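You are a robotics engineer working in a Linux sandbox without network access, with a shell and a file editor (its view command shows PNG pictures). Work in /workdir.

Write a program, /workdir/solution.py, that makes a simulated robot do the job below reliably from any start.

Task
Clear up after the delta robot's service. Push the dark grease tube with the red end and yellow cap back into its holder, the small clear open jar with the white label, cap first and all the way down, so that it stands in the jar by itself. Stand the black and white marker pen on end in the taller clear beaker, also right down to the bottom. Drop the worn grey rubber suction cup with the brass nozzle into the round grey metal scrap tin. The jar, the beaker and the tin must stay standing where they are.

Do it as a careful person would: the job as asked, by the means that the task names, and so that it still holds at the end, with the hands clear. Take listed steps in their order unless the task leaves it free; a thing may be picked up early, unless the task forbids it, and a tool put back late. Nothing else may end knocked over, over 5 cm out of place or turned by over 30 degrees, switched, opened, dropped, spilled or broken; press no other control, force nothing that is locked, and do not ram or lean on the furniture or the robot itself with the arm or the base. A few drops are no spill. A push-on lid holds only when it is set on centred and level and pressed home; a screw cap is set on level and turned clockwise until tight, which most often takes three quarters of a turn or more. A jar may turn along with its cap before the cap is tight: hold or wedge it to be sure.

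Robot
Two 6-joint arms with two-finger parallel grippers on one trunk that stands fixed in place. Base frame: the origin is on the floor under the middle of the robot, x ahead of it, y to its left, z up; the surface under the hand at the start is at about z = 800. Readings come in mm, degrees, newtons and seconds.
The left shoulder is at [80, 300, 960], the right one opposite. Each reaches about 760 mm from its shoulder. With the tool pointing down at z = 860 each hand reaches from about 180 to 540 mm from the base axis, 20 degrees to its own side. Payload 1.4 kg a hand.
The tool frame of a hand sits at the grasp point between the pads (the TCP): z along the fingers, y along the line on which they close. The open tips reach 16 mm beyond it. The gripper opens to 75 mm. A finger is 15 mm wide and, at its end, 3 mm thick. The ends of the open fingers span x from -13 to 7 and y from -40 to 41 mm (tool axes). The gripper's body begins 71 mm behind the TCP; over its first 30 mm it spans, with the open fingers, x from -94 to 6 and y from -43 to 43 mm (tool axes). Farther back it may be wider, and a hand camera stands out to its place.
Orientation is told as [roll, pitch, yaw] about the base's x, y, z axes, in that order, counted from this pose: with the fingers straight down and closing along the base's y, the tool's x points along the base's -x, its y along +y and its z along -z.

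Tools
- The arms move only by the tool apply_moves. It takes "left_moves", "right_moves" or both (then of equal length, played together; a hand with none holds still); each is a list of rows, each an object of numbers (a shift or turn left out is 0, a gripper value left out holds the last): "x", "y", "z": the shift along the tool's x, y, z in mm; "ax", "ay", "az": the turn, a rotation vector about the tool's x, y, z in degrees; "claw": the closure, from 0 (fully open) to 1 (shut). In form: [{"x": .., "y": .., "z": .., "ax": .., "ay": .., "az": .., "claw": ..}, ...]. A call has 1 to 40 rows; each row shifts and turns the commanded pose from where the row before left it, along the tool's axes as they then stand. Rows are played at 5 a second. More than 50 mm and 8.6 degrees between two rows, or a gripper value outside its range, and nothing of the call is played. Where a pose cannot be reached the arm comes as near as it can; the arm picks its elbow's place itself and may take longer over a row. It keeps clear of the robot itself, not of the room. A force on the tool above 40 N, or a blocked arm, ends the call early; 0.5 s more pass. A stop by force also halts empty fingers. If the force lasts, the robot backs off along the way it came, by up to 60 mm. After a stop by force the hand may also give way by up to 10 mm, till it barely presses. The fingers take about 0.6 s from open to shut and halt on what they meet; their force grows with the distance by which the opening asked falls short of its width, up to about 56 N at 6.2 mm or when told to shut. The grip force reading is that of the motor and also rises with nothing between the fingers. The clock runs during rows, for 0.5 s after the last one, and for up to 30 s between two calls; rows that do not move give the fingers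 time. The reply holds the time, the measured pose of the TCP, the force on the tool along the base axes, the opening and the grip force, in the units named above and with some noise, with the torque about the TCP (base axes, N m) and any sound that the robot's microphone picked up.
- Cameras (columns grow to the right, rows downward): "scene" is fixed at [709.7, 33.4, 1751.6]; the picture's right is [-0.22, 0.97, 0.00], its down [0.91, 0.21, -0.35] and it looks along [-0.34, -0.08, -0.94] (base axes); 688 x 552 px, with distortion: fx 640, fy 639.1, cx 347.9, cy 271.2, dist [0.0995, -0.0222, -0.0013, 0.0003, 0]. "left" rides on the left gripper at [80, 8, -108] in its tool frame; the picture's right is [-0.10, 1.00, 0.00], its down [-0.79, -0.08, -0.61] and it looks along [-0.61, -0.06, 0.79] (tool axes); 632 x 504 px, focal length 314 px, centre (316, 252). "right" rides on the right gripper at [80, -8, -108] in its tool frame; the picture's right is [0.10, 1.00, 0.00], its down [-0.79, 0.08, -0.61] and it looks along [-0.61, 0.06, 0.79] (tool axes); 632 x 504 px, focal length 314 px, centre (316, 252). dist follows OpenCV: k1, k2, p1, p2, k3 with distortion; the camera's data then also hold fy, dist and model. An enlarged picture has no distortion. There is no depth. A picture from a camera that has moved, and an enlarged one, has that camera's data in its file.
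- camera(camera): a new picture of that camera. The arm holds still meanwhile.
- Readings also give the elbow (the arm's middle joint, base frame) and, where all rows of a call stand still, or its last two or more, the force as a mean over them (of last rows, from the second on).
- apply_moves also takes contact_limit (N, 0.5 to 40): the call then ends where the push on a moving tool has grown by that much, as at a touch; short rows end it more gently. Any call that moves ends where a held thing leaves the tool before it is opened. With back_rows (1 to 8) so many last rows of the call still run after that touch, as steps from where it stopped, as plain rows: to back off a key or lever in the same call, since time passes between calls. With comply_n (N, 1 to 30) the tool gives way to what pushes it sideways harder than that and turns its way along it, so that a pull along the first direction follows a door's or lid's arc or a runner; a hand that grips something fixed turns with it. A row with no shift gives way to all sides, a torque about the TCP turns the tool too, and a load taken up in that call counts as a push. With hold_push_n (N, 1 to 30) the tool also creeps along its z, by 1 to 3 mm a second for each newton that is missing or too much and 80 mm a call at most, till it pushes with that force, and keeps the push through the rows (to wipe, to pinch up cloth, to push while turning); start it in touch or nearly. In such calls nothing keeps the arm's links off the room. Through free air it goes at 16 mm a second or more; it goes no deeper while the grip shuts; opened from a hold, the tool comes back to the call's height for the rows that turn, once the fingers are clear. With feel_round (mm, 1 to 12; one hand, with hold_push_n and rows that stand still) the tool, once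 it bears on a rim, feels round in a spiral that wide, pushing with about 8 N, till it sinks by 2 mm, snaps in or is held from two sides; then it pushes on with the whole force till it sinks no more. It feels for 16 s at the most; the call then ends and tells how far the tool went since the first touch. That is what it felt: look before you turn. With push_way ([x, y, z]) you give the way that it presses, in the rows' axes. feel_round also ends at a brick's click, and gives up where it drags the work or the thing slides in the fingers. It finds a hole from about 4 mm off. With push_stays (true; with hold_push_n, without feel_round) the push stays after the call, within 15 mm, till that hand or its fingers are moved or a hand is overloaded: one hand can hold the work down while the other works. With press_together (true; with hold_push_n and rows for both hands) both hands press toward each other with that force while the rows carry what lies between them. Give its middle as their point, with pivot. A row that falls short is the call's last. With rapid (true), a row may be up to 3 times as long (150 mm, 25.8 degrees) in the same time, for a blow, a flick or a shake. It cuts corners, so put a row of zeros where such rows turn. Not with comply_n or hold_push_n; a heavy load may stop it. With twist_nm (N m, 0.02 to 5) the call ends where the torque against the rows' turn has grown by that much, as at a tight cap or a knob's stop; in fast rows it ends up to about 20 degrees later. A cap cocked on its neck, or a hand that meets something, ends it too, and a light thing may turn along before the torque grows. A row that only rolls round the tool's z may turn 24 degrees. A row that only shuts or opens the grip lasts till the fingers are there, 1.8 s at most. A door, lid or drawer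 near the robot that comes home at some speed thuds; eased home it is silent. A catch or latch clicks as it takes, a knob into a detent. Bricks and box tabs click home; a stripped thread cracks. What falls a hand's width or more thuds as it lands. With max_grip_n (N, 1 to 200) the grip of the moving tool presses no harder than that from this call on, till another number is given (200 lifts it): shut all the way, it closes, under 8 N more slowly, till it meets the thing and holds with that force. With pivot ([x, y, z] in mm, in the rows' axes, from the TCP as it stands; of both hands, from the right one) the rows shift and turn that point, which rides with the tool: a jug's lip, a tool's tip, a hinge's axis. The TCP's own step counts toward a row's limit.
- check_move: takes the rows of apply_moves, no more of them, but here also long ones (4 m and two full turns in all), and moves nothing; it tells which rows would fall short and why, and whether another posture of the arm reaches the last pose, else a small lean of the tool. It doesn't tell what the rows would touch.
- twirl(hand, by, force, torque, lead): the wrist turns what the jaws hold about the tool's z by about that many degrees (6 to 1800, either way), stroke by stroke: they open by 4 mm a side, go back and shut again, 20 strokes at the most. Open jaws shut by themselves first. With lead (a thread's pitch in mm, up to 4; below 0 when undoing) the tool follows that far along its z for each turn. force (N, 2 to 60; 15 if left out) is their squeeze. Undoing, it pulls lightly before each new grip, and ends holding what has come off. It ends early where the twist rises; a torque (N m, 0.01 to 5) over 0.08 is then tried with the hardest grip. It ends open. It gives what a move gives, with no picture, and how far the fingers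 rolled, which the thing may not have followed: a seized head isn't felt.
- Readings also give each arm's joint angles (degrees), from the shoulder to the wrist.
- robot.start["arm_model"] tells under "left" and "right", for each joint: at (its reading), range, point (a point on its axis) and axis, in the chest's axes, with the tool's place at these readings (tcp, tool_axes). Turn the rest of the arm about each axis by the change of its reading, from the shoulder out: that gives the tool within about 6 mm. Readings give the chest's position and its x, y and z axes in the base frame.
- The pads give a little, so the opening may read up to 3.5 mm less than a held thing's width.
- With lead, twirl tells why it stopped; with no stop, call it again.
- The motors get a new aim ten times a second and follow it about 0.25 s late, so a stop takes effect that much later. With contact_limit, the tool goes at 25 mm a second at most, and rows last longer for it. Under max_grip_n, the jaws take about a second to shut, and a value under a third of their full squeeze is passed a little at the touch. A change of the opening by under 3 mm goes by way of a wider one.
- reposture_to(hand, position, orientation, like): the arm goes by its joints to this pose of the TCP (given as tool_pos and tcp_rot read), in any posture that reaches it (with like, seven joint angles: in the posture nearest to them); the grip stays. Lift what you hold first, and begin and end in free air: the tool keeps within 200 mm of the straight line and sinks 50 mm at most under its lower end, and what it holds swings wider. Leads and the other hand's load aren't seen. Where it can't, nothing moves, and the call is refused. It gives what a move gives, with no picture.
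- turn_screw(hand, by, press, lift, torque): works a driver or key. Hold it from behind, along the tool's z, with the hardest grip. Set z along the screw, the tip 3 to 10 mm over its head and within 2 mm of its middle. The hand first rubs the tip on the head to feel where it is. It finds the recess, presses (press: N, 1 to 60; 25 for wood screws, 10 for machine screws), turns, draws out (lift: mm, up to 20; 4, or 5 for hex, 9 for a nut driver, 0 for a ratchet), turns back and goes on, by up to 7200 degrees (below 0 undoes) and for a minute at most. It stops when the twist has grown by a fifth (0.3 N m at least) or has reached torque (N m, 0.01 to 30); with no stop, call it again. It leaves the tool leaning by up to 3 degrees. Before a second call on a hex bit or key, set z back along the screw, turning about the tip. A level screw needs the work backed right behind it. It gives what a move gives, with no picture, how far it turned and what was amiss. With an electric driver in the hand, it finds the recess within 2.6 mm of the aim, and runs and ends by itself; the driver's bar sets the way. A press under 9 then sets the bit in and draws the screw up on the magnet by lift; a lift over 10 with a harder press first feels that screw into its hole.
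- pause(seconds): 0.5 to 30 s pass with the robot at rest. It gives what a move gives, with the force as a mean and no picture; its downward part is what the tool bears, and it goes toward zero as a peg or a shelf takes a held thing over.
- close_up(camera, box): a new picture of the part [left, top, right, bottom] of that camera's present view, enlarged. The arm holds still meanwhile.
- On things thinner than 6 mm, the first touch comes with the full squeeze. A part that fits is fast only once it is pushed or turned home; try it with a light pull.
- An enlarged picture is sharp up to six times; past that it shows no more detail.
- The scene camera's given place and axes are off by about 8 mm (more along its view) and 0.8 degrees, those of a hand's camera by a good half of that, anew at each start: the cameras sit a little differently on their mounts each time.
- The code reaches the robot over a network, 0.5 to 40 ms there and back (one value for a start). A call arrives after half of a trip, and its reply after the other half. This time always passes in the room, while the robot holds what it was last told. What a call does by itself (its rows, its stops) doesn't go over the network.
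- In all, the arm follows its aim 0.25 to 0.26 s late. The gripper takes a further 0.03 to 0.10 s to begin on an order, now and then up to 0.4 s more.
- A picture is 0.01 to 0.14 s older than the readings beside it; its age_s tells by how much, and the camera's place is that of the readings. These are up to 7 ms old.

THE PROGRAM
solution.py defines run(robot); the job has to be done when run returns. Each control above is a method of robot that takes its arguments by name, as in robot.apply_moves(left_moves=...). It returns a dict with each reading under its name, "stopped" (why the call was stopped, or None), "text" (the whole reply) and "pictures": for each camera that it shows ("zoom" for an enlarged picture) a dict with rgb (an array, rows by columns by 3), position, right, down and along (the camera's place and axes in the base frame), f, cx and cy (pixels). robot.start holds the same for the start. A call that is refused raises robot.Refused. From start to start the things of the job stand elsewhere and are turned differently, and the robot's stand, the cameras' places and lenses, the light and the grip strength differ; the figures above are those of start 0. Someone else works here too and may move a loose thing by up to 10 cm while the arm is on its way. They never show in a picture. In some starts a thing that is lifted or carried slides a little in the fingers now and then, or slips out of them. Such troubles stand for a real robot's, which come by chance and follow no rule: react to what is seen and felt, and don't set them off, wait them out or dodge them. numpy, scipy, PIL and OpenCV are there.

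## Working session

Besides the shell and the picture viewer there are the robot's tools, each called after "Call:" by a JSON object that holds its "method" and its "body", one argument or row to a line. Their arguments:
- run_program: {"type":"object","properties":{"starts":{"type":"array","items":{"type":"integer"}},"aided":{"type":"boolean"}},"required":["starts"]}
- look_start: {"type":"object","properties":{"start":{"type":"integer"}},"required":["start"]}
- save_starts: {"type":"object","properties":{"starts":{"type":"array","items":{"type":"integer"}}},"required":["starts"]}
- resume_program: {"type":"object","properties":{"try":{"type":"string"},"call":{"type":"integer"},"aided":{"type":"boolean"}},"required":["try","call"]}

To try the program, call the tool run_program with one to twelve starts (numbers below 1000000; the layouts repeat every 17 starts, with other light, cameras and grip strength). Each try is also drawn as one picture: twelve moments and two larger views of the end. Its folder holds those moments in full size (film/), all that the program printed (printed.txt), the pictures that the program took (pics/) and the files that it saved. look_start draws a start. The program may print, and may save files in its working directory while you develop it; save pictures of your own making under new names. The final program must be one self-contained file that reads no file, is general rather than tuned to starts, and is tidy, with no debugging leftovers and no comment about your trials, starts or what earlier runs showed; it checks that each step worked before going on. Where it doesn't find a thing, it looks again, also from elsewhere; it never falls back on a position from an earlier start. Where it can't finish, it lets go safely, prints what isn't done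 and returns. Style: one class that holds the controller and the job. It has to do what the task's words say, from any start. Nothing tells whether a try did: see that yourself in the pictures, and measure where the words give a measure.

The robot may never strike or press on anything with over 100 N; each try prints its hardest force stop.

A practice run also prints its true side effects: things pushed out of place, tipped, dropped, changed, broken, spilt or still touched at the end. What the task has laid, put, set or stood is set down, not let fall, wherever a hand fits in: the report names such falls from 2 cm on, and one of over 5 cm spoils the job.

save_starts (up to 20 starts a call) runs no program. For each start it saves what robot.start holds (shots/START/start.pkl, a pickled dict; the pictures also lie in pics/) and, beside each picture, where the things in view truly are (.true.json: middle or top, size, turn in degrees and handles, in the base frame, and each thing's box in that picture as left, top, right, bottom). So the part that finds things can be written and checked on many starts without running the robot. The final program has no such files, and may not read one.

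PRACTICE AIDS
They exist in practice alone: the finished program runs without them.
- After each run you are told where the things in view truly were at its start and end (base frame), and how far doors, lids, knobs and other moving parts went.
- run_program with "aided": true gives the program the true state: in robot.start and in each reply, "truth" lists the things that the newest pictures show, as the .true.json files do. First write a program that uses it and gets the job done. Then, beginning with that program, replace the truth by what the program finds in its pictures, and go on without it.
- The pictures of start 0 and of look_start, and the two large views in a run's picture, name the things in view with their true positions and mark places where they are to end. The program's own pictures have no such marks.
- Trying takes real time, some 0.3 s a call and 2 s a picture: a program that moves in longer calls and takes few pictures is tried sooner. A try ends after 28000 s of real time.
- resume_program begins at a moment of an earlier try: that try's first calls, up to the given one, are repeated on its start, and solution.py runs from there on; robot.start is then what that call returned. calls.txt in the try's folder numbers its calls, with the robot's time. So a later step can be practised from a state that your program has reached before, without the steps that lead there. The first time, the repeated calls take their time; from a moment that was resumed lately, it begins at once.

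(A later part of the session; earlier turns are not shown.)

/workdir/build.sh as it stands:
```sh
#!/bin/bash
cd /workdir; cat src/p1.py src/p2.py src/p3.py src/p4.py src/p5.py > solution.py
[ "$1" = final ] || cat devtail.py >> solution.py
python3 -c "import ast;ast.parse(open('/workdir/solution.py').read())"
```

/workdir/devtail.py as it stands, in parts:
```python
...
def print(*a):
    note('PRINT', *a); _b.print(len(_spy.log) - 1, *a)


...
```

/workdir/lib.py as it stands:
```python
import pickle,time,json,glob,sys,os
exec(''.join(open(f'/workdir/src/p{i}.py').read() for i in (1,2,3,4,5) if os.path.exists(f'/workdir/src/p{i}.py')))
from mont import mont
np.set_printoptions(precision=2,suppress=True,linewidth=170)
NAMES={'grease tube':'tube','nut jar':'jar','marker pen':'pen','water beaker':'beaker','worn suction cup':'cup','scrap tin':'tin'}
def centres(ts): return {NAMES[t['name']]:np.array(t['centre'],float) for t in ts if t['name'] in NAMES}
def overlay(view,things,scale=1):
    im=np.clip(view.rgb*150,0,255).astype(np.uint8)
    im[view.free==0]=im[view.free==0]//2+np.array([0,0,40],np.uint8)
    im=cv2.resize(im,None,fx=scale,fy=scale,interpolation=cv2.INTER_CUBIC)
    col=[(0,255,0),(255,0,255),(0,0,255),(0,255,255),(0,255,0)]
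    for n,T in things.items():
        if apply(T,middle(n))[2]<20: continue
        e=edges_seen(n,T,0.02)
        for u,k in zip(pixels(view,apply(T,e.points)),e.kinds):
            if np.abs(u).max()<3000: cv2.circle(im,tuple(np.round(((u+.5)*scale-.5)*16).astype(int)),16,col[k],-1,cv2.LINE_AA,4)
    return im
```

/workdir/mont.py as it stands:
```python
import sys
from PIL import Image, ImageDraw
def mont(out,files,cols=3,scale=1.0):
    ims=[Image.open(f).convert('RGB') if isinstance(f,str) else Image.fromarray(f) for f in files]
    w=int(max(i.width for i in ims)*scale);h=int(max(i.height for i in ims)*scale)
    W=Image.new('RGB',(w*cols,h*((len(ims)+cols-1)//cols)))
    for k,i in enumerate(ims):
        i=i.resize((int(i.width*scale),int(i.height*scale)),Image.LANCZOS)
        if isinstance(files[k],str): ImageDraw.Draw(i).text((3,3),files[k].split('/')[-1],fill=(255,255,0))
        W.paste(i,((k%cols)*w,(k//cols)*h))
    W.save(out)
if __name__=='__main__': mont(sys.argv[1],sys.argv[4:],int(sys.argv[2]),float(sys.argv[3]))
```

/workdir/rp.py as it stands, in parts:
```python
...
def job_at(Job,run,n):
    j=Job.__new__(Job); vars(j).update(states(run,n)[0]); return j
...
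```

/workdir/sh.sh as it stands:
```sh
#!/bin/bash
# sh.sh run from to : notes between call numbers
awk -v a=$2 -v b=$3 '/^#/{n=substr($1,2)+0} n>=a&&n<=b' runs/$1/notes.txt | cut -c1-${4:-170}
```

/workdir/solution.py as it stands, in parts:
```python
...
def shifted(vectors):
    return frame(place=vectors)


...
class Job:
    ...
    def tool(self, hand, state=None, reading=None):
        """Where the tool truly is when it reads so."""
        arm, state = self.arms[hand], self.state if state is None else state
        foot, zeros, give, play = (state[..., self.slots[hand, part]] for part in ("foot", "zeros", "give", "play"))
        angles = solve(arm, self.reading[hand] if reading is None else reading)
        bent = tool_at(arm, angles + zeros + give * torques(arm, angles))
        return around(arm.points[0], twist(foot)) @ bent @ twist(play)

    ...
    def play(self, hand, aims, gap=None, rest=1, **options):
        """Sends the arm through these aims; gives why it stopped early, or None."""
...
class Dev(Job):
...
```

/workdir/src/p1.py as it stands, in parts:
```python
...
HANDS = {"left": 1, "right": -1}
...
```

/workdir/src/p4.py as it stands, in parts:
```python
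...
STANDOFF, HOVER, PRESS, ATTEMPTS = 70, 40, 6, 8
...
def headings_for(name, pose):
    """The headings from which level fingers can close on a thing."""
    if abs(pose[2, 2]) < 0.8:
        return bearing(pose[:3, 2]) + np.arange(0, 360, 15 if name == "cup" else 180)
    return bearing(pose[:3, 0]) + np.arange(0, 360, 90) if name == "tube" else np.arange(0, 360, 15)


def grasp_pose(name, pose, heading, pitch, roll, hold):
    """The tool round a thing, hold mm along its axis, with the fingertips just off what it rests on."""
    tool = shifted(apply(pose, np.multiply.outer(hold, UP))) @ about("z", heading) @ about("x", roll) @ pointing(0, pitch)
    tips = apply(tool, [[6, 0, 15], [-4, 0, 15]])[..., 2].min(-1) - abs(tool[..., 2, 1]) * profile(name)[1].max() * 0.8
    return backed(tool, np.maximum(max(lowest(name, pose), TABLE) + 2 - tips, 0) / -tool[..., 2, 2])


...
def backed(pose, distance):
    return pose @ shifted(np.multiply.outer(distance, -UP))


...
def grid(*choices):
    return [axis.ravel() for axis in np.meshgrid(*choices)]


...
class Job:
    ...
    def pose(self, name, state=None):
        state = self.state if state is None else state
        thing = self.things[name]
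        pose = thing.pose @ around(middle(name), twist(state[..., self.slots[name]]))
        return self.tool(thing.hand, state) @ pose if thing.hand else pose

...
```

View /workdir/tmp/tins.png

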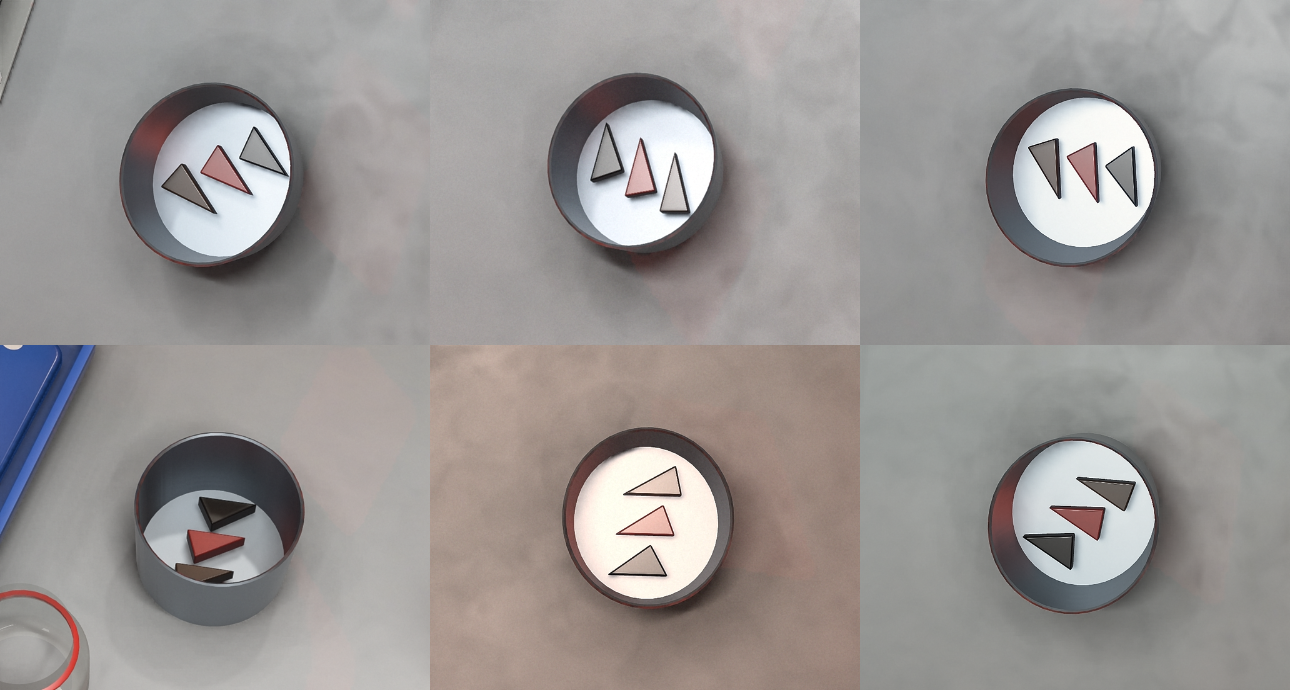

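```bash
cd /workdir && cat > drop.py <<'E'


_dropped = set()
_follow = Dev.follow
def _f(s, hand, path, pace, *a, **k):
    load = s.load(hand)
    if load and pace == 18 and load[0] not in _dropped:
        _dropped.add(load[0])
        rng = np.random.default_rng(int(abs(s.reading[hand][0, 3]) * 1000))
        n = int(rng.uniform(0.25, 0.9) * len(path))
        _follow(s, hand, path[:n], pace, exact=False)
        s.play(hand, s.aim[hand][None] @ shifted([0, 12, 0]), s.gap[hand] + 14, rest=2); s.play(hand, s.aim[hand][None], 0, rest=4)
        raise RuntimeError(f'DROPPED {load[0]} at {s.tool(hand)[:3, 3]}')
    return _follow(s, hand, path, pace, *a, **k)
Dev.follow = _f
E
./build.sh && cat drop.py >> solution.py
```

```text
(no output)
```

Call:
{"method": "run_program", "body": {
  "starts": [16,27,28,29,30,31],
  "aided": true
}}

```text
start 16: the program ran to its end; ended at 307 s after 229 calls; force stops 0; side effects: none; picture: runs/014_start16/film.png
truly, at the start (base frame, mm): grease tube middle [420.0, 200.0, 875.0], turned -90.0 degrees; nut jar middle [480.0, 70.0, 834.0], turned -90.0 degrees; worn suction cup middle [515.0, -201.0, 823.0], turned 109.0 degrees; scrap tin middle [713.0, -83.0, 830.0], turned 61.0 degrees; marker pen middle [370.0, -70.0, 809.0], turned -90.0 degrees; water beaker middle [519.0, -67.0, 850.0], turned 26.0 degrees; down key middle [538.0, -292.0, 867.0], slid to -0.0 (shut 0.0, open 4.0); out key middle [530.0, -385.0, 867.0], slid to -0.0 (shut 0.0, open 4.0); jog-left key middle [574.0, -342.0, 867.0], slid to -0.0 (shut 0.0, open 4.0); up key middle [608.0, -292.0, 867.0], slid to -0.0 (shut 0.0, open 4.0); red reject tray middle [590.0, 350.0, 815.0], turned -93.0 degrees; jog-right key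 middle [574.0, -428.0, 867.0], slid to -0.0 (shut 0.0, open 4.0); home key middle [538.0, -480.0, 867.0], slid to -0.0 (shut 0.0, open 4.0); in key middle [616.0, -385.0, 867.0], slid to -0.0 (shut 0.0, open 4.0); sample tile middle [590.0, 185.0, 809.0], turned -89.0 degrees; blue tile tray middle [590.0, 185.0, 815.0], turned -88.0 degrees
truly, at the end (base frame, mm): grease tube middle [485.0, 68.0, 879.0], turned -30.0 degrees; nut jar middle [480.0, 70.0, 834.0], turned -90.0 degrees; worn suction cup middle [718.0, -69.0, 836.0], turned 128.0 degrees; scrap tin middle [720.0, -80.0, 830.0], turned 64.0 degrees; marker pen middle [522.0, -69.0, 871.0], turned -36.0 degrees; water beaker middle [518.0, -67.0, 850.0], turned 24.0 degrees; down key middle [538.0, -292.0, 867.0], slid to -0.0 (shut 0.0, open 4.0); out key middle [530.0, -385.0, 867.0], slid to -0.0 (shut 0.0, open 4.0); spray bottle trigger middle [514.0, 516.0, 1025.0], turned to -0.0 degrees (shut 0.0, open 20.0); jog-left key middle [574.0, -342.0, 867.0], slid to -0.0 (shut 0.0, open 4.0); home key middle [538.0, -480.0, 867.0], slid to -0.0 (shut 0.0, open 4.0); jog-right key middle [574.0, -428.0, 867.0], slid to -0.0 (shut 0.0, open 4.0); up key middle [608.0, -292.0, 867.0], slid to -0.0 (shut 0.0, open 4.0); spray bottle middle [550.0, 510.0, 935.0], turned -10.0 degrees; red reject tray middle [590.0, 350.0, 815.0], turned -93.0 degrees; in key middle [616.0, -385.0, 867.0], slid to -0.0 (shut 0.0, open 4.0)
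truly, parts that move: down key slides from 0 (shut) to 4 (open) mm: -0 at the start, -0 to -0 on the way, -0 at the end; out key slides from 0 (shut) to 4 (open) mm: -0 at the start, -0 to -0 on the way, -0 at the end; jog-left key slides from 0 (shut) to 4 (open) mm: -0 at the start, -0 to -0 on the way, -0 at the end; up key slides from 0 (shut) to 4 (open) mm: -0 at the start, -0 to -0 on the way, -0 at the end; jog-right key slides from 0 (shut) to 4 (open) mm: -0 at the start, -0 to -0 on the way, -0 at the end; home key slides from 0 (shut) to 4 (open) mm: -0 at the start, -0 to -0 on the way, -0 at the end; in key slides from 0 (shut) to 4 (open) mm: -0 at the start, -0 to -0 on the way, -0 at the end; turn key slides from 0 (shut) to 4 (open) mm: -0 at the start, -0 to -0 on the way, -0 at the end
32 TROUBLE DROPPED tube at [ 463.8  142.9 1013.9]
51 SLIDE tube [ 7.8  0.2 22.9  1.  -1.4 -1.3] err [-6.4  4.2  1.1] tilt 3/3
87 TROUBLE the pen is no longer where it was
111 TROUBLE DROPPED pen at [370.   -6.6 924.1]
179 TROUBLE DROPPED cup at [ 624.7 -108.   968. ]
calls 230 cpu 56

start 27: the program ran to its end; ended at 249 s after 167 calls; force stops 0; side effects: none; picture: runs/014_start27/film.png
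truly, at the start (base frame, mm): grease tube middle [420.0, 200.0, 875.0], turned -90.0 degrees; nut jar middle [480.0, 70.0, 834.0], turned -90.0 degrees; worn suction cup middle [531.0, -172.0, 823.0], turned 27.0 degrees; scrap tin middle [708.0, -92.0, 830.0], turned -41.0 degrees; marker pen middle [370.0, -70.0, 809.0], turned -90.0 degrees; water beaker middle [509.0, -33.0, 850.0], turned -69.0 degrees; down key middle [538.0, -292.0, 867.0], slid to -0.0 (shut 0.0, open 4.0); out key middle [530.0, -385.0, 867.0], slid to -0.0 (shut 0.0, open 4.0); jog-left key middle [574.0, -342.0, 867.0], slid to -0.0 (shut 0.0, open 4.0); up key middle [608.0, -292.0, 867.0], slid to -0.0 (shut 0.0, open 4.0); red reject tray middle [590.0, 350.0, 815.0], turned -93.0 degrees; jog-right key middle [574.0, -428.0, 867.0], slid to -0.0 (shut 0.0, open 4.0); home key middle [538.0, -480.0, 867.0], slid to -0.0 (shut 0.0, open 4.0); in key middle [616.0, -385.0, 867.0], slid to -0.0 (shut 0.0, open 4.0); sample tile middle [590.0, 185.0, 809.0], turned -89.0 degrees; blue tile tray middle [590.0, 185.0, 815.0], turned -88.0 degrees
truly, at the end (base frame, mm): grease tube middle [482.0, 69.0, 879.0], turned -118.0 degrees; nut jar middle [480.0, 70.0, 834.0], turned -90.0 degrees; worn suction cup middle [709.0, -78.0, 836.0], turned -74.0 degrees; scrap tin middle [707.0, -93.0, 830.0], turned -42.0 degrees; marker pen middle [535.0, -42.0, 872.0], turned 167.0 degrees; water beaker middle [518.0, -36.0, 850.0], turned -65.0 degrees; down key middle [538.0, -292.0, 867.0], slid to -0.0 (shut 0.0, open 4.0); out key middle [530.0, -385.0, 867.0], slid to -0.0 (shut 0.0, open 4.0); spray bottle trigger middle [514.0, 516.0, 1025.0], turned to -0.0 degrees (shut 0.0, open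 20.0); jog-left key middle [574.0, -342.0, 867.0], slid to -0.0 (shut 0.0, open 4.0); home key middle [538.0, -480.0, 867.0], slid to -0.0 (shut 0.0, open 4.0); up key middle [608.0, -292.0, 867.0], slid to -0.0 (shut 0.0, open 4.0); jog-right key middle [574.0, -428.0, 867.0], slid to -0.0 (shut 0.0, open 4.0); spray bottle middle [550.0, 510.0, 935.0], turned -10.0 degrees; in key middle [616.0, -385.0, 867.0], slid to -0.0 (shut 0.0, open 4.0); red reject tray middle [590.0, 350.0, 815.0], turned -93.0 degrees
truly, parts that move: down key slides from 0 (shut) to 4 (open) mm: -0 at the start, -0 to -0 on the way, -0 at the end; out key slides from 0 (shut) to 4 (open) mm: -0 at the start, -0 to -0 on the way, -0 at the end; jog-left key slides from 0 (shut) to 4 (open) mm: -0 at the start, -0 to -0 on the way, -0 at the end; up key slides from 0 (shut) to 4 (open) mm: -0 at the start, -0 to -0 on the way, -0 at the end; jog-right key slides from 0 (shut) to 4 (open) mm: -0 at the start, -0 to -0 on the way, -0 at the end; home key slides from 0 (shut) to 4 (open) mm: -0 at the start, -0 to -0 on the way, -0 at the end; in key slides from 0 (shut) to 4 (open) mm: -0 at the start, -0 to -0 on the way, -0 at the end; turn key slides from 0 (shut) to 4 (open) mm: -0 at the start, -0 to -0 on the way, -0 at the end
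31 SLIDE tube [11.  -0.1 21.2 -0.4 -1.8  0.6] err [-0.1 -4.5  0.7] tilt 2/2
34 TROUBLE DROPPED tube at [ 471.8  115.4 1038.8]
95 TROUBLE DROPPED pen at [ 466.3  -49.7 1035.8]
156 TROUBLE DROPPED cup at [ 673.1 -105.2  957.3]
calls 168 cpu 51

start 28: the program ran to its end; ended at 419 s after 312 calls; force stops 0; side effects: none; picture: runs/014_start28/film.png
truly, at the start (base frame, mm): grease tube middle [420.0, 250.0, 875.0], turned -90.0 degrees; nut jar middle [480.0, 120.0, 834.0], turned -90.0 degrees; worn suction cup middle [480.0, -153.0, 823.0], turned 41.0 degrees; scrap tin middle [647.0, 42.0, 830.0], turned -83.0 degrees; marker pen middle [370.0, -20.0, 809.0], turned -90.0 degrees; water beaker middle [598.0, -120.0, 850.0], turned -50.0 degrees; out key middle [530.0, -335.0, 867.0], slid to -0.0 (shut 0.0, open 4.0); down key middle [538.0, -242.0, 867.0], slid to -0.0 (shut 0.0, open 4.0); jog-left key middle [574.0, -292.0, 867.0], slid to -0.0 (shut 0.0, open 4.0); home key middle [538.0, -430.0, 867.0], slid to -0.0 (shut 0.0, open 4.0); up key middle [608.0, -242.0, 867.0], slid to -0.0 (shut 0.0, open 4.0); in key middle [616.0, -335.0, 867.0], slid to -0.0 (shut 0.0, open 4.0); cycle stop key middle [538.0, -485.0, 867.0], slid to -0.0 (shut 0.0, open 4.0); turn key middle [602.0, -430.0, 867.0], slid to -0.0 (shut 0.0, open 4.0); start key middle [602.0, -485.0, 867.0], slid to -0.0 (shut 0.0, open 4.0); sample tile middle [590.0, 235.0, 809.0], turned -89.0 degrees
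truly, at the end (base frame, mm): grease tube middle [482.0, 118.0, 879.0], turned -103.0 degrees; nut jar middle [480.0, 120.0, 834.0], turned -90.0 degrees; worn suction cup middle [679.0, 63.0, 837.0], turned 47.0 degrees; scrap tin middle [666.0, 50.0, 830.0], turned -83.0 degrees; marker pen middle [599.0, -117.0, 871.0], turned -72.0 degrees; water beaker middle [597.0, -119.0, 850.0], turned -50.0 degrees; out key middle [530.0, -335.0, 867.0], slid to -0.0 (shut 0.0, open 4.0); down key middle [538.0, -242.0, 867.0], slid to -0.0 (shut 0.0, open 4.0); jog-left key middle [574.0, -292.0, 867.0], slid to -0.0 (shut 0.0, open 4.0); home key middle [538.0, -430.0, 867.0], slid to -0.0 (shut 0.0, open 4.0); jog-right key middle [574.0, -378.0, 867.0], slid to -0.0 (shut 0.0, open 4.0); spray bottle trigger middle [514.0, 566.0, 1025.0], turned to -0.0 degrees (shut 0.0, open 20.0); cycle stop key middle [538.0, -485.0, 867.0], slid to -0.0 (shut 0.0, open 4.0); up key middle [608.0, -242.0, 867.0], slid to -0.0 (shut 0.0, open 4.0); sample tile middle [590.0, 235.0, 809.0], turned -89.0 degrees; blue tile tray middle [590.0, 235.0, 815.0], turned -88.0 degrees
truly, parts that move: out key slides from 0 (shut) to 4 (open) mm: -0 at the start, -0 to -0 on the way, -0 at the end; down key slides from 0 (shut) to 4 (open) mm: -0 at the start, -0 to -0 on the way, -0 at the end; jog-left key slides from 0 (shut) to 4 (open) mm: -0 at the start, -0 to -0 on the way, -0 at the end; home key slides from 0 (shut) to 4 (open) mm: -0 at the start, -0 to -0 on the way, -0 at the end; up key slides from 0 (shut) to 4 (open) mm: -0 at the start, -0 to -0 on the way, -0 at the end; in key slides from 0 (shut) to 4 (open) mm: -0 at the start, -0 to -0 on the way, -0 at the end;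 cycle stop key slides from 0 (shut) to 4 (open) mm: -0 at the start, -0 to -0 on the way, -0 at the end; turn key slides from 0 (shut) to 4 (open) mm: -0 at the start, -0 to -0 on the way, -0 at the end
36 TROUBLE DROPPED tube at [326.5 209.2 988.5]
57 PUTDOWN tube
63 TROUBLE the tube cannot be brought into the jar as it was held
129 TROUBLE DROPPED pen at [ 536.3  -71.5 1065.5]
148 PUTDOWN pen
154 TROUBLE the pen cannot be brought into the beaker as it was held
173 TROUBLE the right arm did not get where it should: stopped in row 5 (right hand): the held thing left the tool; the commanded pose is now the measured one
246 TROUBLE DROPPED cup at [570.7 -13.9 982. ]
275 TROUBLE the tin is no longer where it was
calls 313 cpu 61

start 29: the program ran to its end; ended at 284 s after 216 calls; force stops 0; side effects: none; picture: runs/014_start29/film.png
truly, at the start (base frame, mm): grease tube middle [420.0, 200.0, 875.0], turned -90.0 degrees; nut jar middle [480.0, 70.0, 834.0], turned -90.0 degrees; worn suction cup middle [549.0, -162.0, 823.0], turned -152.0 degrees; scrap tin middle [697.0, -98.0, 830.0], turned 7.0 degrees; marker pen middle [370.0, -70.0, 809.0], turned -90.0 degrees; water beaker middle [527.0, -23.0, 850.0], turned 8.0 degrees; down key middle [538.0, -292.0, 867.0], slid to -0.0 (shut 0.0, open 4.0); out key middle [530.0, -385.0, 867.0], slid to -0.0 (shut 0.0, open 4.0); jog-left key middle [574.0, -342.0, 867.0], slid to -0.0 (shut 0.0, open 4.0); red reject tray middle [590.0, 350.0, 815.0], turned -93.0 degrees; up key middle [608.0, -292.0, 867.0], slid to -0.0 (shut 0.0, open 4.0); jog-right key middle [574.0, -428.0, 867.0], slid to -0.0 (shut 0.0, open 4.0); home key middle [538.0, -480.0, 867.0], slid to -0.0 (shut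 0.0, open 4.0); in key middle [616.0, -385.0, 867.0], slid to -0.0 (shut 0.0, open 4.0); sample tile middle [590.0, 185.0, 809.0], turned -89.0 degrees; blue tile tray middle [590.0, 185.0, 815.0], turned -88.0 degrees
truly, at the end (base frame, mm): grease tube middle [482.0, 67.0, 879.0], turned -11.0 degrees; nut jar middle [480.0, 70.0, 834.0], turned -90.0 degrees; worn suction cup middle [714.0, -96.0, 837.0], turned -165.0 degrees; scrap tin middle [698.0, -98.0, 830.0], turned 7.0 degrees; marker pen middle [527.0, -23.0, 871.0], turned 83.0 degrees; water beaker middle [527.0, -23.0, 850.0], turned 7.0 degrees; down key middle [538.0, -292.0, 867.0], slid to -0.0 (shut 0.0, open 4.0); out key middle [530.0, -385.0, 867.0], slid to -0.0 (shut 0.0, open 4.0); spray bottle trigger middle [514.0, 516.0, 1025.0], turned to -0.0 degrees (shut 0.0, open 20.0); jog-left key middle [574.0, -342.0, 867.0], slid to -0.0 (shut 0.0, open 4.0); home key middle [538.0, -480.0, 867.0], slid to -0.0 (shut 0.0, open 4.0); jog-right key middle [574.0, -428.0, 867.0], slid to -0.0 (shut 0.0, open 4.0); up key middle [608.0, -292.0, 867.0], slid to -0.0 (shut 0.0, open 4.0); spray bottle middle [550.0, 510.0, 935.0], turned -10.0 degrees; red reject tray middle [590.0, 350.0, 815.0], turned -93.0 degrees; sample tile middle [590.0, 185.0, 809.0], turned -89.0 degrees
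truly, parts that move: down key slides from 0 (shut) to 4 (open) mm: -0 at the start, -0 to -0 on the way, -0 at the end; out key slides from 0 (shut) to 4 (open) mm: -0 at the start, -0 to -0 on the way, -0 at the end; jog-left key slides from 0 (shut) to 4 (open) mm: -0 at the start, -0 to -0 on the way, -0 at the end; up key slides from 0 (shut) to 4 (open) mm: -0 at the start, -0 to -0 on the way, -0 at the end; jog-right key slides from 0 (shut) to 4 (open) mm: -0 at the start, -0 to -0 on the way, -0 at the end; home key slides from 0 (shut) to 4 (open) mm: -0 at the start, -0 to -0 on the way, -0 at the end; in key slides from 0 (shut) to 4 (open) mm: -0 at the start, -0 to -0 on the way, -0 at the end; turn key slides from 0 (shut) to 4 (open) mm: -0 at the start, -0 to -0 on the way, -0 at the end
34 TROUBLE DROPPED tube at [443.4 185.7 993.5]
98 TROUBLE DROPPED pen at [443.6 -66.7 958.9]
150 TROUBLE the cup is no longer where it was
173 TROUBLE DROPPED cup at [ 601.6 -139.6  907.9]
calls 217 cpu 42

start 30: the program ran to its end; ended at 348 s after 256 calls; force stops 0; side effects: none; picture: runs/014_start30/film.png
truly, at the start (base frame, mm): grease tube middle [470.0, 200.0, 875.0], turned -90.0 degrees; nut jar middle [530.0, 70.0, 834.0], turned -90.0 degrees; worn suction cup middle [584.0, -180.0, 823.0], turned 51.0 degrees; scrap tin middle [711.0, -36.0, 830.0], turned -46.0 degrees; marker pen middle [420.0, -70.0, 809.0], turned -90.0 degrees; water beaker middle [576.0, -35.0, 850.0], turned -43.0 degrees; down key middle [588.0, -292.0, 867.0], slid to -0.0 (shut 0.0, open 4.0); jog-left key middle [624.0, -342.0, 867.0], slid to -0.0 (shut 0.0, open 4.0); red reject tray middle [640.0, 350.0, 815.0], turned -93.0 degrees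; up key middle [658.0, -292.0, 867.0], slid to -0.0 (shut 0.0, open 4.0); sample tile middle [640.0, 185.0, 809.0], turned -89.0 degrees; blue tile tray middle [640.0, 185.0, 815.0], turned -88.0 degrees; spray bottle middle [600.0, 510.0, 935.0], turned -10.0 degrees; cycle stop key middle [588.0, -535.0, 867.0], slid to -0.0 (shut 0.0, open 4.0); start key middle [652.0, -535.0, 867.0], slid to -0.0 (shut 0.0, open 4.0); mode dial middle [738.0, -470.0, 873.0], turned to 45.0 degrees (shut 0.0, open 90.0)
truly, at the end (base frame, mm): grease tube middle [534.0, 68.0, 879.0], turned -10.0 degrees; nut jar middle [530.0, 70.0, 834.0], turned -90.0 degrees; worn suction cup middle [716.0, -33.0, 837.0], turned 87.0 degrees; scrap tin middle [711.0, -36.0, 830.0], turned -46.0 degrees; marker pen middle [575.0, -33.0, 871.0], turned 153.0 degrees; water beaker middle [575.0, -35.0, 850.0], turned -42.0 degrees; down key middle [588.0, -292.0, 867.0], slid to -0.0 (shut 0.0, open 4.0); out key middle [580.0, -385.0, 867.0], slid to -0.0 (shut 0.0, open 4.0); spray bottle trigger middle [564.0, 516.0, 1025.0], turned to -0.0 degrees (shut 0.0, open 20.0); jog-left key middle [624.0, -342.0, 867.0], slid to -0.0 (shut 0.0, open 4.0); home key middle [588.0, -480.0, 867.0], slid to -0.0 (shut 0.0, open 4.0); jog-right key middle [624.0, -428.0, 867.0], slid to -0.0 (shut 0.0, open 4.0); up key middle [658.0, -292.0, 867.0], slid to -0.0 (shut 0.0, open 4.0); spray bottle middle [600.0, 510.0, 935.0], turned -10.0 degrees; red reject tray middle [640.0, 350.0, 815.0], turned -93.0 degrees; sample tile middle [640.0, 185.0, 809.0], turned -89.0 degrees
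truly, parts that move: down key slides from 0 (shut) to 4 (open) mm: -0 at the start, -0 to -0 on the way, -0 at the end; jog-left key slides from 0 (shut) to 4 (open) mm: -0 at the start, -0 to -0 on the way, -0 at the end; up key slides from 0 (shut) to 4 (open) mm: -0 at the start, -0 to -0 on the way, -0 at the end; cycle stop key slides from 0 (shut) to 4 (open) mm: -0 at the start, -0 to -0 on the way, -0 at the end; start key slides from 0 (shut) to 4 (open) mm: -0 at the start, -0 to -0 on the way, -0 at the end; mode dial turns from 0 (shut) to 90 (open) degrees: 45 at the start, 45 to 45 on the way, 45 at the end; speed dial turns from 0 (shut) to 90 (open) degrees: 90 at the start, 90 to 90 on the way, 90 at the end; out key slides from 0 (shut) to 4 (open) mm: -0 at the start, -0 to -0 on the way, -0 at the end
33 TROUBLE DROPPED tube at [449.9 171.2 999.2]
95 TROUBLE DROPPED pen at [490.4 -70.2 970.1]
158 TROUBLE DROPPED cup at [ 593.6 -108.7  966.2]
174 TROUBLE the right arm did not get where it should: right hand out of reach, approached as far as the arm can
193 TROUBLE the right arm did not get where it should: right hand out of reach, approached as far as the arm can
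calls 257 cpu 46

start 31: the program ran to its end; ended at 220 s after 165 calls; force stops 0; side effects: none; picture: runs/014_start31/film.png
truly, at the start (base frame, mm): grease tube middle [420.0, 200.0, 875.0], turned -90.0 degrees; nut jar middle [480.0, 70.0, 834.0], turned -90.0 degrees; worn suction cup middle [539.0, -204.0, 823.0], turned 130.0 degrees; scrap tin middle [616.0, -93.0, 830.0], turned 4.0 degrees; marker pen middle [370.0, -70.0, 809.0], turned -90.0 degrees; water beaker middle [479.0, -96.0, 850.0], turned 101.0 degrees; down key middle [538.0, -292.0, 867.0], slid to -0.0 (shut 0.0, open 4.0); up key middle [608.0, -292.0, 867.0], slid to -0.0 (shut 0.0, open 4.0); red reject tray middle [590.0, 350.0, 815.0], turned -93.0 degrees; home key middle [538.0, -480.0, 867.0], slid to -0.0 (shut 0.0, open 4.0); sample tile middle [590.0, 185.0, 809.0], turned -89.0 degrees; blue tile tray middle [590.0, 185.0, 815.0], turned -88.0 degrees; spray bottle middle [550.0, 510.0, 935.0], turned -10.0 degrees; turn key middle [602.0, -480.0, 867.0], slid to -0.0 (shut 0.0, open 4.0); spray bottle trigger middle [514.0, 516.0, 1025.0], turned to -0.0 degrees (shut 0.0, open 20.0); tile chip middle [614.0, -114.0, 809.0], turned 4.0 degrees
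truly, at the end (base frame, mm): grease tube middle [482.0, 67.0, 879.0], turned -11.0 degrees; nut jar middle [480.0, 70.0, 834.0], turned -90.0 degrees; worn suction cup middle [539.0, -91.0, 823.0], turned 74.0 degrees; scrap tin middle [616.0, -93.0, 830.0], turned 4.0 degrees; marker pen middle [480.0, -95.0, 871.0], turned -31.0 degrees; water beaker middle [474.0, -98.0, 850.0], turned 104.0 degrees; down key middle [538.0, -292.0, 867.0], slid to -0.0 (shut 0.0, open 4.0); out key middle [530.0, -385.0, 867.0], slid to -0.0 (shut 0.0, open 4.0); spray bottle trigger middle [514.0, 516.0, 1025.0], turned to -0.0 degrees (shut 0.0, open 20.0); jog-left key middle [574.0, -342.0, 867.0], slid to -0.0 (shut 0.0, open 4.0); home key middle [538.0, -480.0, 867.0], slid to -0.0 (shut 0.0, open 4.0); jog-right key middle [574.0, -428.0, 867.0], slid to -0.0 (shut 0.0, open 4.0); up key middle [608.0, -292.0, 867.0], slid to -0.0 (shut 0.0, open 4.0); spray bottle middle [550.0, 510.0, 935.0], turned -10.0 degrees; red reject tray middle [590.0, 350.0, 815.0], turned -93.0 degrees; sample tile middle [590.0, 185.0, 809.0], turned -89.0 degrees
truly, parts that move: down key slides from 0 (shut) to 4 (open) mm: -0 at the start, -0 to -0 on the way, -0 at the end; up key slides from 0 (shut) to 4 (open) mm: -0 at the start, -0 to -0 on the way, -0 at the end; home key slides from 0 (shut) to 4 (open) mm: -0 at the start, -0 to -0 on the way, -0 at the end; turn key slides from 0 (shut) to 4 (open) mm: -0 at the start, -0 to -0 on the way, -0 at the end; spray bottle trigger turns from 0 (shut) to 20 (open) degrees: -0 at the start, -0 to -0 on the way, -0 at the end; start key slides from 0 (shut) to 4 (open) mm: -0 at the start, -0 to -0 on the way, -0 at the end; mode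 dial turns from 0 (shut) to 90 (open) degrees: 45 at the start, 45 to 45 on the way, 45 at the end; out key slides from 0 (shut) to 4 (open) mm: -0 at the start, -0 to -0 on the way, -0 at the end
32 TROUBLE DROPPED tube at [ 442.3  175.8 1002.2]
90 TROUBLE DROPPED pen at [ 410.7  -88.7 1033.3]
150 TROUBLE DROPPED cup at [ 507.4 -114.1 1034.1]
154 TROUBLE neither hand can get at the cup
155 TROUBLE neither hand can get at the cup
156 TROUBLE neither hand can get at the cup
157 TROUBLE neither hand can get at the cup
158 TROUBLE neither hand can get at the cup
159 TROUBLE neither hand can get at the cup
160 TROUBLE neither hand can get at the cup
165 Not done: the cup is not in the tin: neither hand can get at the cup.
calls 166 cpu 40
```

```bash
cd /workdir && ./sh.sh 014_start30 160 215 250 | grep -E "GRASP|reach,|TROUBLE|confirm|move" | cut -c1-260 | awk 'NR<=34'; for r in runs/014_start*; do echo $r; grep -E "confirm (tube|cup|pen)" $r/notes.txt | tail -n +4 | cut -c1-110; done
```

```text
#160 move right 8 rows t 219.4 pos [ 563.5 -109.2 1019.2] F [4.9 1.7 1.2] gap 0.0 44.0  
#161 move right 16 rows t 223.2 pos [ 267.7 -279.5 1025.4] F [1.7 1.8 1.8] gap 75.0 0.0  
     confirm cup True 0.86/1.00 [616.5 -83.8 823. ] err [-6.1 -1.9  0. ] tilt 0/0
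GRASP cup {'cost': 62.7, 'hand': 'right', 'heading': 255.0, 'pitch': -30.0, 'roll': 0.0, 'hold': 21.0, 'gap': 53.0} [[ 33.8  50.  -70.   60. ]] err [-6.  -1.9  0. ] tilt 0/0
#164 move right 30 rows t 231.0 pos [ 616.2 -111.8  895. ] F [-8.7 -1.7 -1. ] gap 52.8 0.0  
#166 move right 3 rows t 232.4 pos [ 612.5 -110.1  884.9] F [-8.6 -1.8 -0.3] gap 52.8 0.0  
#168 move right 6 rows t 234.4 pos [617.2 -91.8 856. ] F [-7.7 -0.6 -0.3] gap 52.8 0.1  
#169 move right 2 rows t 235.4 pos [621.  -91.5 853.2] F [-5.2 -0.8  1. ] gap 52.8 0.0  
#170 move right 2 rows t 236.3 pos [619.8 -91.8 853.2] F [-9.  -1.1  0. ] gap 52.8 0.1  
#172 move right 5 rows t 238.3 pos [622.  -79.4 831.6] F [-3.  -1.5  0.8] gap 52.8 0.1  
#173 move right 2 rows t 239.2 pos [623.  -77.8 826.2] F [ 1.8 -0.4 -0.2] gap 52.8 0.0  
#174 move right 2 rows t 240.0 pos [623.  -77.8 826. ] F [-5.1 -1.1  0.3] gap 52.8 0.0  ['right hand out of reach, approached as far as the arm can: row 1 (row 1: joint 6 at its end (1 is at the shoulder); short by 4.0 mm and 1.0 degrees)']
PRINT TROUBLE the right arm did not get where it should: right hand out of reach, approached as far as the arm can
#175 move right 8 rows t 242.1 pos [ 613.6 -102.4  868.2] F [ 4.   0.9 -1. ] gap 52.8 0.1  
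#176 move right 30 rows t 248.8 pos [ 263.4 -274.1 1025. ] F [-0.8 -1.6  1.4] gap 74.8 0.0  
     check scene moved cup 0.29/1.00 cup+ 0.83/1.00 err [-6.1 -2.2 -0. ] tilt 0/0
GRASP cup {'cost': 68.2, 'hand': 'right', 'heading': 255.0, 'pitch': -25.0, 'roll': 0.0, 'hold': 21.0, 'gap': 53.0} [[ 34.6  50.  -70.   60. ]] err [-6.1 -2.2  0. ] tilt 0/0
#178 move right 30 rows t 256.1 pos [ 614.8 -106.   893.2] F [-9.3 -1.5 -0.7] gap 52.8 0.0  
#181 move right 6 rows t 258.6 pos [616.6 -88.4 856.6] F [1.  0.2 1.7] gap 52.8 0.0  
#182 move right 2 rows t 259.5 pos [617.7 -88.7 849.4] F [-8.3 -1.  -0.3] gap 52.8 0.0  
#183 move right 2 rows t 260.4 pos [617.6 -88.8 848.5] F [5.7 0.7 0.5] gap 52.8 0.0  
#184 move right 2 rows t 261.4 pos [617.2 -89.9 847.3] F [ 7.7  1.5 -0.5] gap 52.8 0.2  
#186 move right 4 rows t 263.1 pos [621.3 -78.6 842.2] F [-7.5 -1.9  1.2] gap 52.8 0.0  
#187 move right 2 rows t 264.0 pos [621.4 -78.7 825.6] F [-11.7  -2.2   0.4] gap 52.8 0.1  
#188 move right 2 rows t 265.0 pos [623.9 -78.  828.1] F [6.5 1.2 0.5] gap 52.8 0.0  
#189 move right 2 rows t 265.9 pos [623.8 -78.1 827.8] F [ 4.3 -0.5  0.7] gap 52.8 0.1  
#191 move right 3 rows t 267.4 pos [623.2 -77.7 825. ] F [7.2 0.3 1. ] gap 52.8 0.1  
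#192 move right 2 rows t 268.4 pos [622.1 -78.1 825.7] F [-5.6 -0.6 -0.7] gap 52.8 0.0  
#193 move right 2 rows t 269.1 pos [622.2 -78.1 825.8] F [-4.8 -1.1 -1.9] gap 52.8 0.1  ['right hand out of reach, approached as far as the arm can: row 1 (row 1: joint 6 at its end (1 is at the shoulder); short by 5.0 mm and 1.0 degrees)']
PRINT TROUBLE the right arm did not get where it should: right hand out of reach, approached as far as the arm can
#194 move right 8 rows t 271.2 pos [617.3 -97.9 884.7] F [-0.2 -0.4 -0.5] gap 52.8 0.0  
#195 move right 30 rows t 277.9 pos [ 261.7 -275.8 1025.4] F [ 1.4 -0.8  2.5] gap 74.8 0.0  
GRASP cup {'cost': 70.4, 'hand': 'right', 'heading': 255.0, 'pitch': -40.0, 'roll': 12.0, 'hold': 21.0, 'gap': 53.0} [[ 32.9  50.  -70.   46. ]] err [-6.4 -2.   0.1] tilt 0/0
#197 move right 29 rows t 285.1 pos [ 597.3 -118.9  889.4] F [-6.2 -0.2 -0.3] gap 52.8 0.0  
runs/014_start16
     confirm tube True 0.60/1.00 [446.1 158.1 875. ] err [-5.1  0.9  0. ] tilt 0/0
     confirm pen True 0.82/1.00 [275.9 -61.  809. ] err [-8.3 -1.7 -0. ] tilt 90/0
     confirm pen True 0.70/1.00 [362.6 -26.1 809. ] err [-7.2 -1.5  0. ] tilt 90/0
     confirm cup True 0.57/1.00 [ 660.3 -126.9  820.4] err [-3.2  0.3 -1.6] tilt 101/99
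runs/014_start27
     confirm tube True 0.79/1.00 [418.8 220.5 815.3] err [ 0.7 -5.   5.4] tilt 97/96
     confirm pen True 0.74/0.89 [427.4  47.3 809. ] err [-2.6 -4.8 -1. ] tilt 90/126
runs/014_start28
     confirm tube True 0.68/1.00 [389.  103.2 815.3] err [-3.  -3.6  5.3] tilt 96/96
     confirm pen True 0.76/1.00 [551.9 -48.9 809. ] err [-1.1 -1.9  1. ] tilt 90/36
     confirm pen True 0.77/1.00 [ 366.7 -121.3  809. ] err [-2.2 -1.7  1. ] tilt 90/36
     confirm cup True 0.79/0.97 [632.3 -24.7 823. ] err [-1.1 -2.5  0. ] tilt 0/0
runs/014_start29
     confirm tube True 0.78/1.00 [422.1 200.7 875. ] err [-6.4  2.8  0. ] tilt 0/0
     confirm pen True 0.83/1.00 [442.2 -59.1 809. ] err [-0.7  0.7 -1. ] tilt 90/36
     confirm cup True 0.86/1.00 [ 608.2 -134.4  823. ] err [-0.2  1.4  0. ] tilt 0/0
runs/014_start30
     confirm tube True 0.73/1.00 [432.  183.9 875. ] err [-8.2 -1.3  0. ] tilt 0/0
     confirm pen True 0.81/1.00 [489.4 -44.6 809. ] err [-8.7 -2.7 -0. ] tilt 90/144
     confirm cup True 0.86/1.00 [616.5 -83.8 823. ] err [-6.1 -1.9  0. ] tilt 0/0
runs/014_start31
     confirm tube True 0.82/1.00 [425.  190.6 875. ] err [-11.    1.9   0. ] tilt 0/0
     confirm pen True 0.75/1.00 [346.8 -57.2 809. ] err [-11.4   0.9   1. ] tilt 90/36
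     confirm cup True 0.77/0.94 [528.5 -90.5 823. ] err [-9.3  0.5  0. ] tilt 0/0
```

```bash
cd /workdir && cat > t39.py <<'E'
from lib import *
import rp
j=rp.job_at(Job,'014_start31',154)
name='cup'; pose=j.pose(name)
for hand in HANDS:
    heading, pitch, roll, hold, spare = grid(headings_for(name, pose), np.arange(-45, 76, 5), (-25,-12,0,12,25), (21,30), (11,))
    tools = grasp_pose(name, pose, heading, pitch, roll, hold)
    room=j.room(hand, backed(tools, [[0], [25], [STANDOFF]]), 53).min(0)
    for i in np.argsort(-room)[:6]: print(hand,heading[i],pitch[i],roll[i],hold[i],room[i].round(1))
E
python3 t39.py
```

```text
left 75 -20 -12 30 -1.4
left 30 10 -25 30 -2.0
left 15 20 -25 30 -2.2
left 15 15 -25 30 -2.2
left 45 -10 -25 21 -2.4
left 0 20 -25 30 -2.5
right 0 10 12 30 0.3
right 345 15 0 30 -1.0
right 0 5 25 30 -1.5
right 0 20 -12 30 -1.7
right 0 15 12 30 -1.8
right 30 10 -25 30 -2.0
```

```bash
cd /workdir && python3 - <<'E'
import pickle,numpy as np
for run,nm in [('014_start28','scrap tin'),('014_start16','scrap tin'),('014_start27','water beaker'),('014_start31','water beaker')]:
    L=pickle.load(open(f'runs/{run}/log.pkl','rb')); last=None; out=[]
    for i,(n,k,o) in enumerate(L):
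        for t in o.get('truth',[]):
            if t['name']==nm:
                c=np.array(t['centre'][:2])
                if last is None or np.abs(c-last).max()>1.5: out.append((i,c.tolist())); last=c
    print(run,nm,out)
E
./sh.sh 014_start28 244 276 200 | grep -v learn
```

```text
014_start28 scrap tin [(0, [647.0, 42.0]), (128, [649.0, 44.0]), (259, [664.0, 49.0]), (302, [666.0, 50.0])]
014_start16 scrap tin [(0, [713.0, -83.0]), (178, [720.0, -81.0])]
014_start27 water beaker [(0, [509.0, -33.0]), (94, [517.0, -35.0]), (135, [520.0, -37.0]), (137, [518.0, -36.0])]
014_start31 water beaker [(0, [479.0, -96.0]), (89, [474.0, -98.0])]
#244 move left 15 rows t 342.5 pos [570.3 -25.6 980.6] F [ 2.5 -2.5  0.3] gap 43.4 25.3  
     reached left off [ 8.2  4.3  6.5 -0.2  1.3  1. ] lead [-7.1 -3.1 -7.5  0.2 -1.4 -0.9]
#245 move left 3 rows t 343.6 pos [575.4 -14.1 985.1] F [ 4.8 -3.3 -0.1] gap 57.4 0.1  ['heard: thud']
#246 move left 5 rows t 347.6 pos [574.6 -14.2 984.6] F [ 2.6 -4.6 -0.3] gap 0.0 41.9  
PRINT TROUBLE DROPPED cup at [570.7 -13.9 982. ]
#247 move left 3 rows t 348.7 pos [574.9 -13.8 984.7] F [-0.1 -1.1 -1.5] gap 0.0 41.3  
     reached left off [ 0.7  0.4  0.6  0.   0.  -0. ] lead [-4.4 -3.9 -7.5  0.7 -0.5 -0.3]
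#248 move left 8 rows t 350.8 pos [ 531.6   -4.8 1027.4] F [ 4.5 -3.2  1.2] gap 0.0 41.9  
     reached left off [-6.2  0.2  0.8  0.3 -0.7  0.1] lead [ 1.7 -4.3 -8.4  0.5  0.2 -0.3]
#249 move left 19 rows t 355.2 pos [ 265.1  280.4 1022.9] F [ 1.8 -0.2  1.5] gap 75.0 0.0  
     reached left off [-5.   4.6  0.8 -1.1 -0.   0. ] lead [ 4.9 -4.6 -0.9  1.1 -0.  -0.1]
#250 camera {'camera': 'scene'}
     check scene there jar 0.76/0.95 jar+ 0.76/0.95 err [-1.4 -0.9  0. ] tilt 0/0
     check scene there tin 0.74/1.00 tin+ 0.73/1.00 err [ 0.4 -1.5 -0. ] tilt 1/0
     cands cup [(0.86, 632, -24, 825)]
#251 close_up {'camera': 'scene', 'box': [373, 124, 510, 235]}
     confirm cup True 0.79/0.97 [632.3 -24.7 823. ] err [-1.1 -2.5  0. ] tilt 0/0
     check scene there beaker 0.74/1.00 beaker+ 0.78/1.00 err [-1.1 -3.5 -0. ] tilt 0/0
GRASP cup {'cost': 77.1, 'hand': 'right', 'heading': 30.0, 'pitch': 35.0, 'roll': -25.0, 'hold': 21.0, 'gap': 53.0} [[ 16.8  30.  -70.   46. ]] err [-1.1 -2.5  0. ] tilt 0/0
#252 move right 25 rows t 362.5 pos [578.8 -18.5 891.2] F [-6.  -5.1 -1.2] gap 52.9 0.0  
     reached right off [-3.4 -3.2 -8.9 -0.3 -0.3  0.1] lead [ 3.9  2.8  8.9  0.3  0.2 -0.1]
#253 camera {'camera': 'right'}
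     check right there cup 0.66/1.00 cup+ 0.67/1.00 err [-1.1 -2.6 -0. ] tilt 0/0
#254 move right 3 rows t 364.3 pos [582.9 -16.3 881.8] F [-9.5 -7.6 -1. ] gap 52.9 0.1  
     reached right off [-2.8 -0.5  0.4  0.  -0.3  0.2] lead [ 6.3  3.2  8.1  0.3  0.5 -0.2]
#255 camera {'camera': 'right'}
     check right there cup 0.64/1.00 cup+ 0.64/1.00 err [-1.1 -2.7 -0. ] tilt 0/0
#256 move right 6 rows t 366.3 pos [608.4 -16.7 854. ] F [-6.6 -4.6  0.4] gap 52.9 0.0  
#257 move right 2 rows t 367.2 pos [607.5 -18.4 849.7] F [-6.4 -3.6 -0.2] gap 52.9 0.0  
     reached right off [ 0.9  0.3  0.6 -0.   0.1 -0.2] lead [ 8.   3.6  9.2 -0.4  0.8 -0.5]
#258 camera {'camera': 'right'}
     check right there cup 0.66/1.00 cup+ 0.69/1.00 err [-1.  -2.8 -0. ] tilt 0/0
#259 move right 5 rows t 369.1 pos [630.  -16.3 833.6] F [9.  7.2 2.6] gap 53.2 1.4  
#260 move right 2 rows t 370.1 pos [630.  -17.  832.2] F [-10.9  -7.    0.7] gap 53.2 1.6  
#261 move right 2 rows t 371.0 pos [630.4 -17.2 831.9] F [-2.4 -0.1  2.5] gap 53.2 1.4  
#262 move right 2 rows t 371.9 pos [630.3 -17.9 831.8] F [1.  2.1 2.4] gap 53.1 1.2  
     reached right off [-3.7  0.1 -0.7 -0.  -0.8  0.2] lead [26.1 -1.4 13.3  0.2  3.9 -1. ]
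#263 camera {'camera': 'right'}
     check right there cup 0.58/0.99 cup+ 0.68/1.00 err [-4.   0.1 -0.1] tilt 0/0
#264 move right 3 rows t 373.5 pos [633.1 -19.2 832.8] F [9.5 7.5 1.8] gap 53.2 1.9  
#265 move right 2 rows t 374.4 pos [632.2 -20.  832. ] F [6.6 6.1 2.8] gap 53.2 1.8  
#266 move right 2 rows t 375.4 pos [631.7 -20.8 831.7] F [1.8 2.6 2.4] gap 53.2 2.0  
#267 move right 2 rows t 376.3 pos [630.8 -27.6 831.8] F [-8.6 -3.4  1.4] gap 53.1 0.8  
     reached right off [ 1.3 -5.3 -1.5  0.2  0.2  0.2] lead [23.6  1.2 13.7  0.1  3.7 -0.8]
#268 move right 4 rows t 377.6 pos [630.8 -27.7 831.7] F [-7.  -4.4  2.2] gap 53.1 0.6  
#269 move right 4 rows t 379.5 pos [632.7 -26.1 837.1] F [-3.  -0.7  4.8] gap 47.1 22.1  
#270 move right 6 rows t 381.2 pos [615.3 -31.  848.9] F [ 8.5  4.7 -1.7] gap 43.8 24.7  
     reached right off [14.8  4.5 15.6 -0.6  2.6 -1.4] lead [-5.1 -1.4 -5.4  0.6 -0.6  0.1]
#271 camera {'camera': 'right'}
     check right gone cup 0.12/0.96 cup+ 0.26/0.96 err [-2.8  5.2  4.9] tilt 3/15
#272 move right 18 rows t 385.7 pos [639.4  40.7 958. ] F [-6.8 -3.3  0.4] gap 43.8 25.4  
     reached right off [-7.6 -0.3 -4.7  0.2 -0.2 -0.1] lead [ 8.5 -2.   5.4 -0.2  0.2  0.1]
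#273 camera {'camera': 'right'}
     check right gone cup 0.18/0.96 cup+ 0.18/0.95 err [-3.5 -3.9  5. ] tilt 41/34
     check right moved tin 0.63/0.36 tin+ 0.87/0.40 err [ 0.9 -2.  -0.1] tilt 1/0
#274 camera {'camera': 'left'}
     check left there tin 0.81/0.66 tin+ 0.82/0.65 err [-1.  -2.8 -0.2] tilt 1/0
#275 camera {'camera': 'scene'}
     check scene there tin 0.72/0.38 tin+ 0.72/0.38 err [-1.1 -2.3 -0.1] tilt 1/0
PRINT TROUBLE the tin is no longer where it was
#276 move right 4 rows t 388.3 pos [638.9  40.1 960.8] F [-2.5 -0.6 -2.7] gap 43.8 25.2  
     reached right off [12.3 -0.7  3.9  0.1  0.8  0. ] lead [-4.1 -0.9  1.9 -0.4 -0.6  0.1]
```

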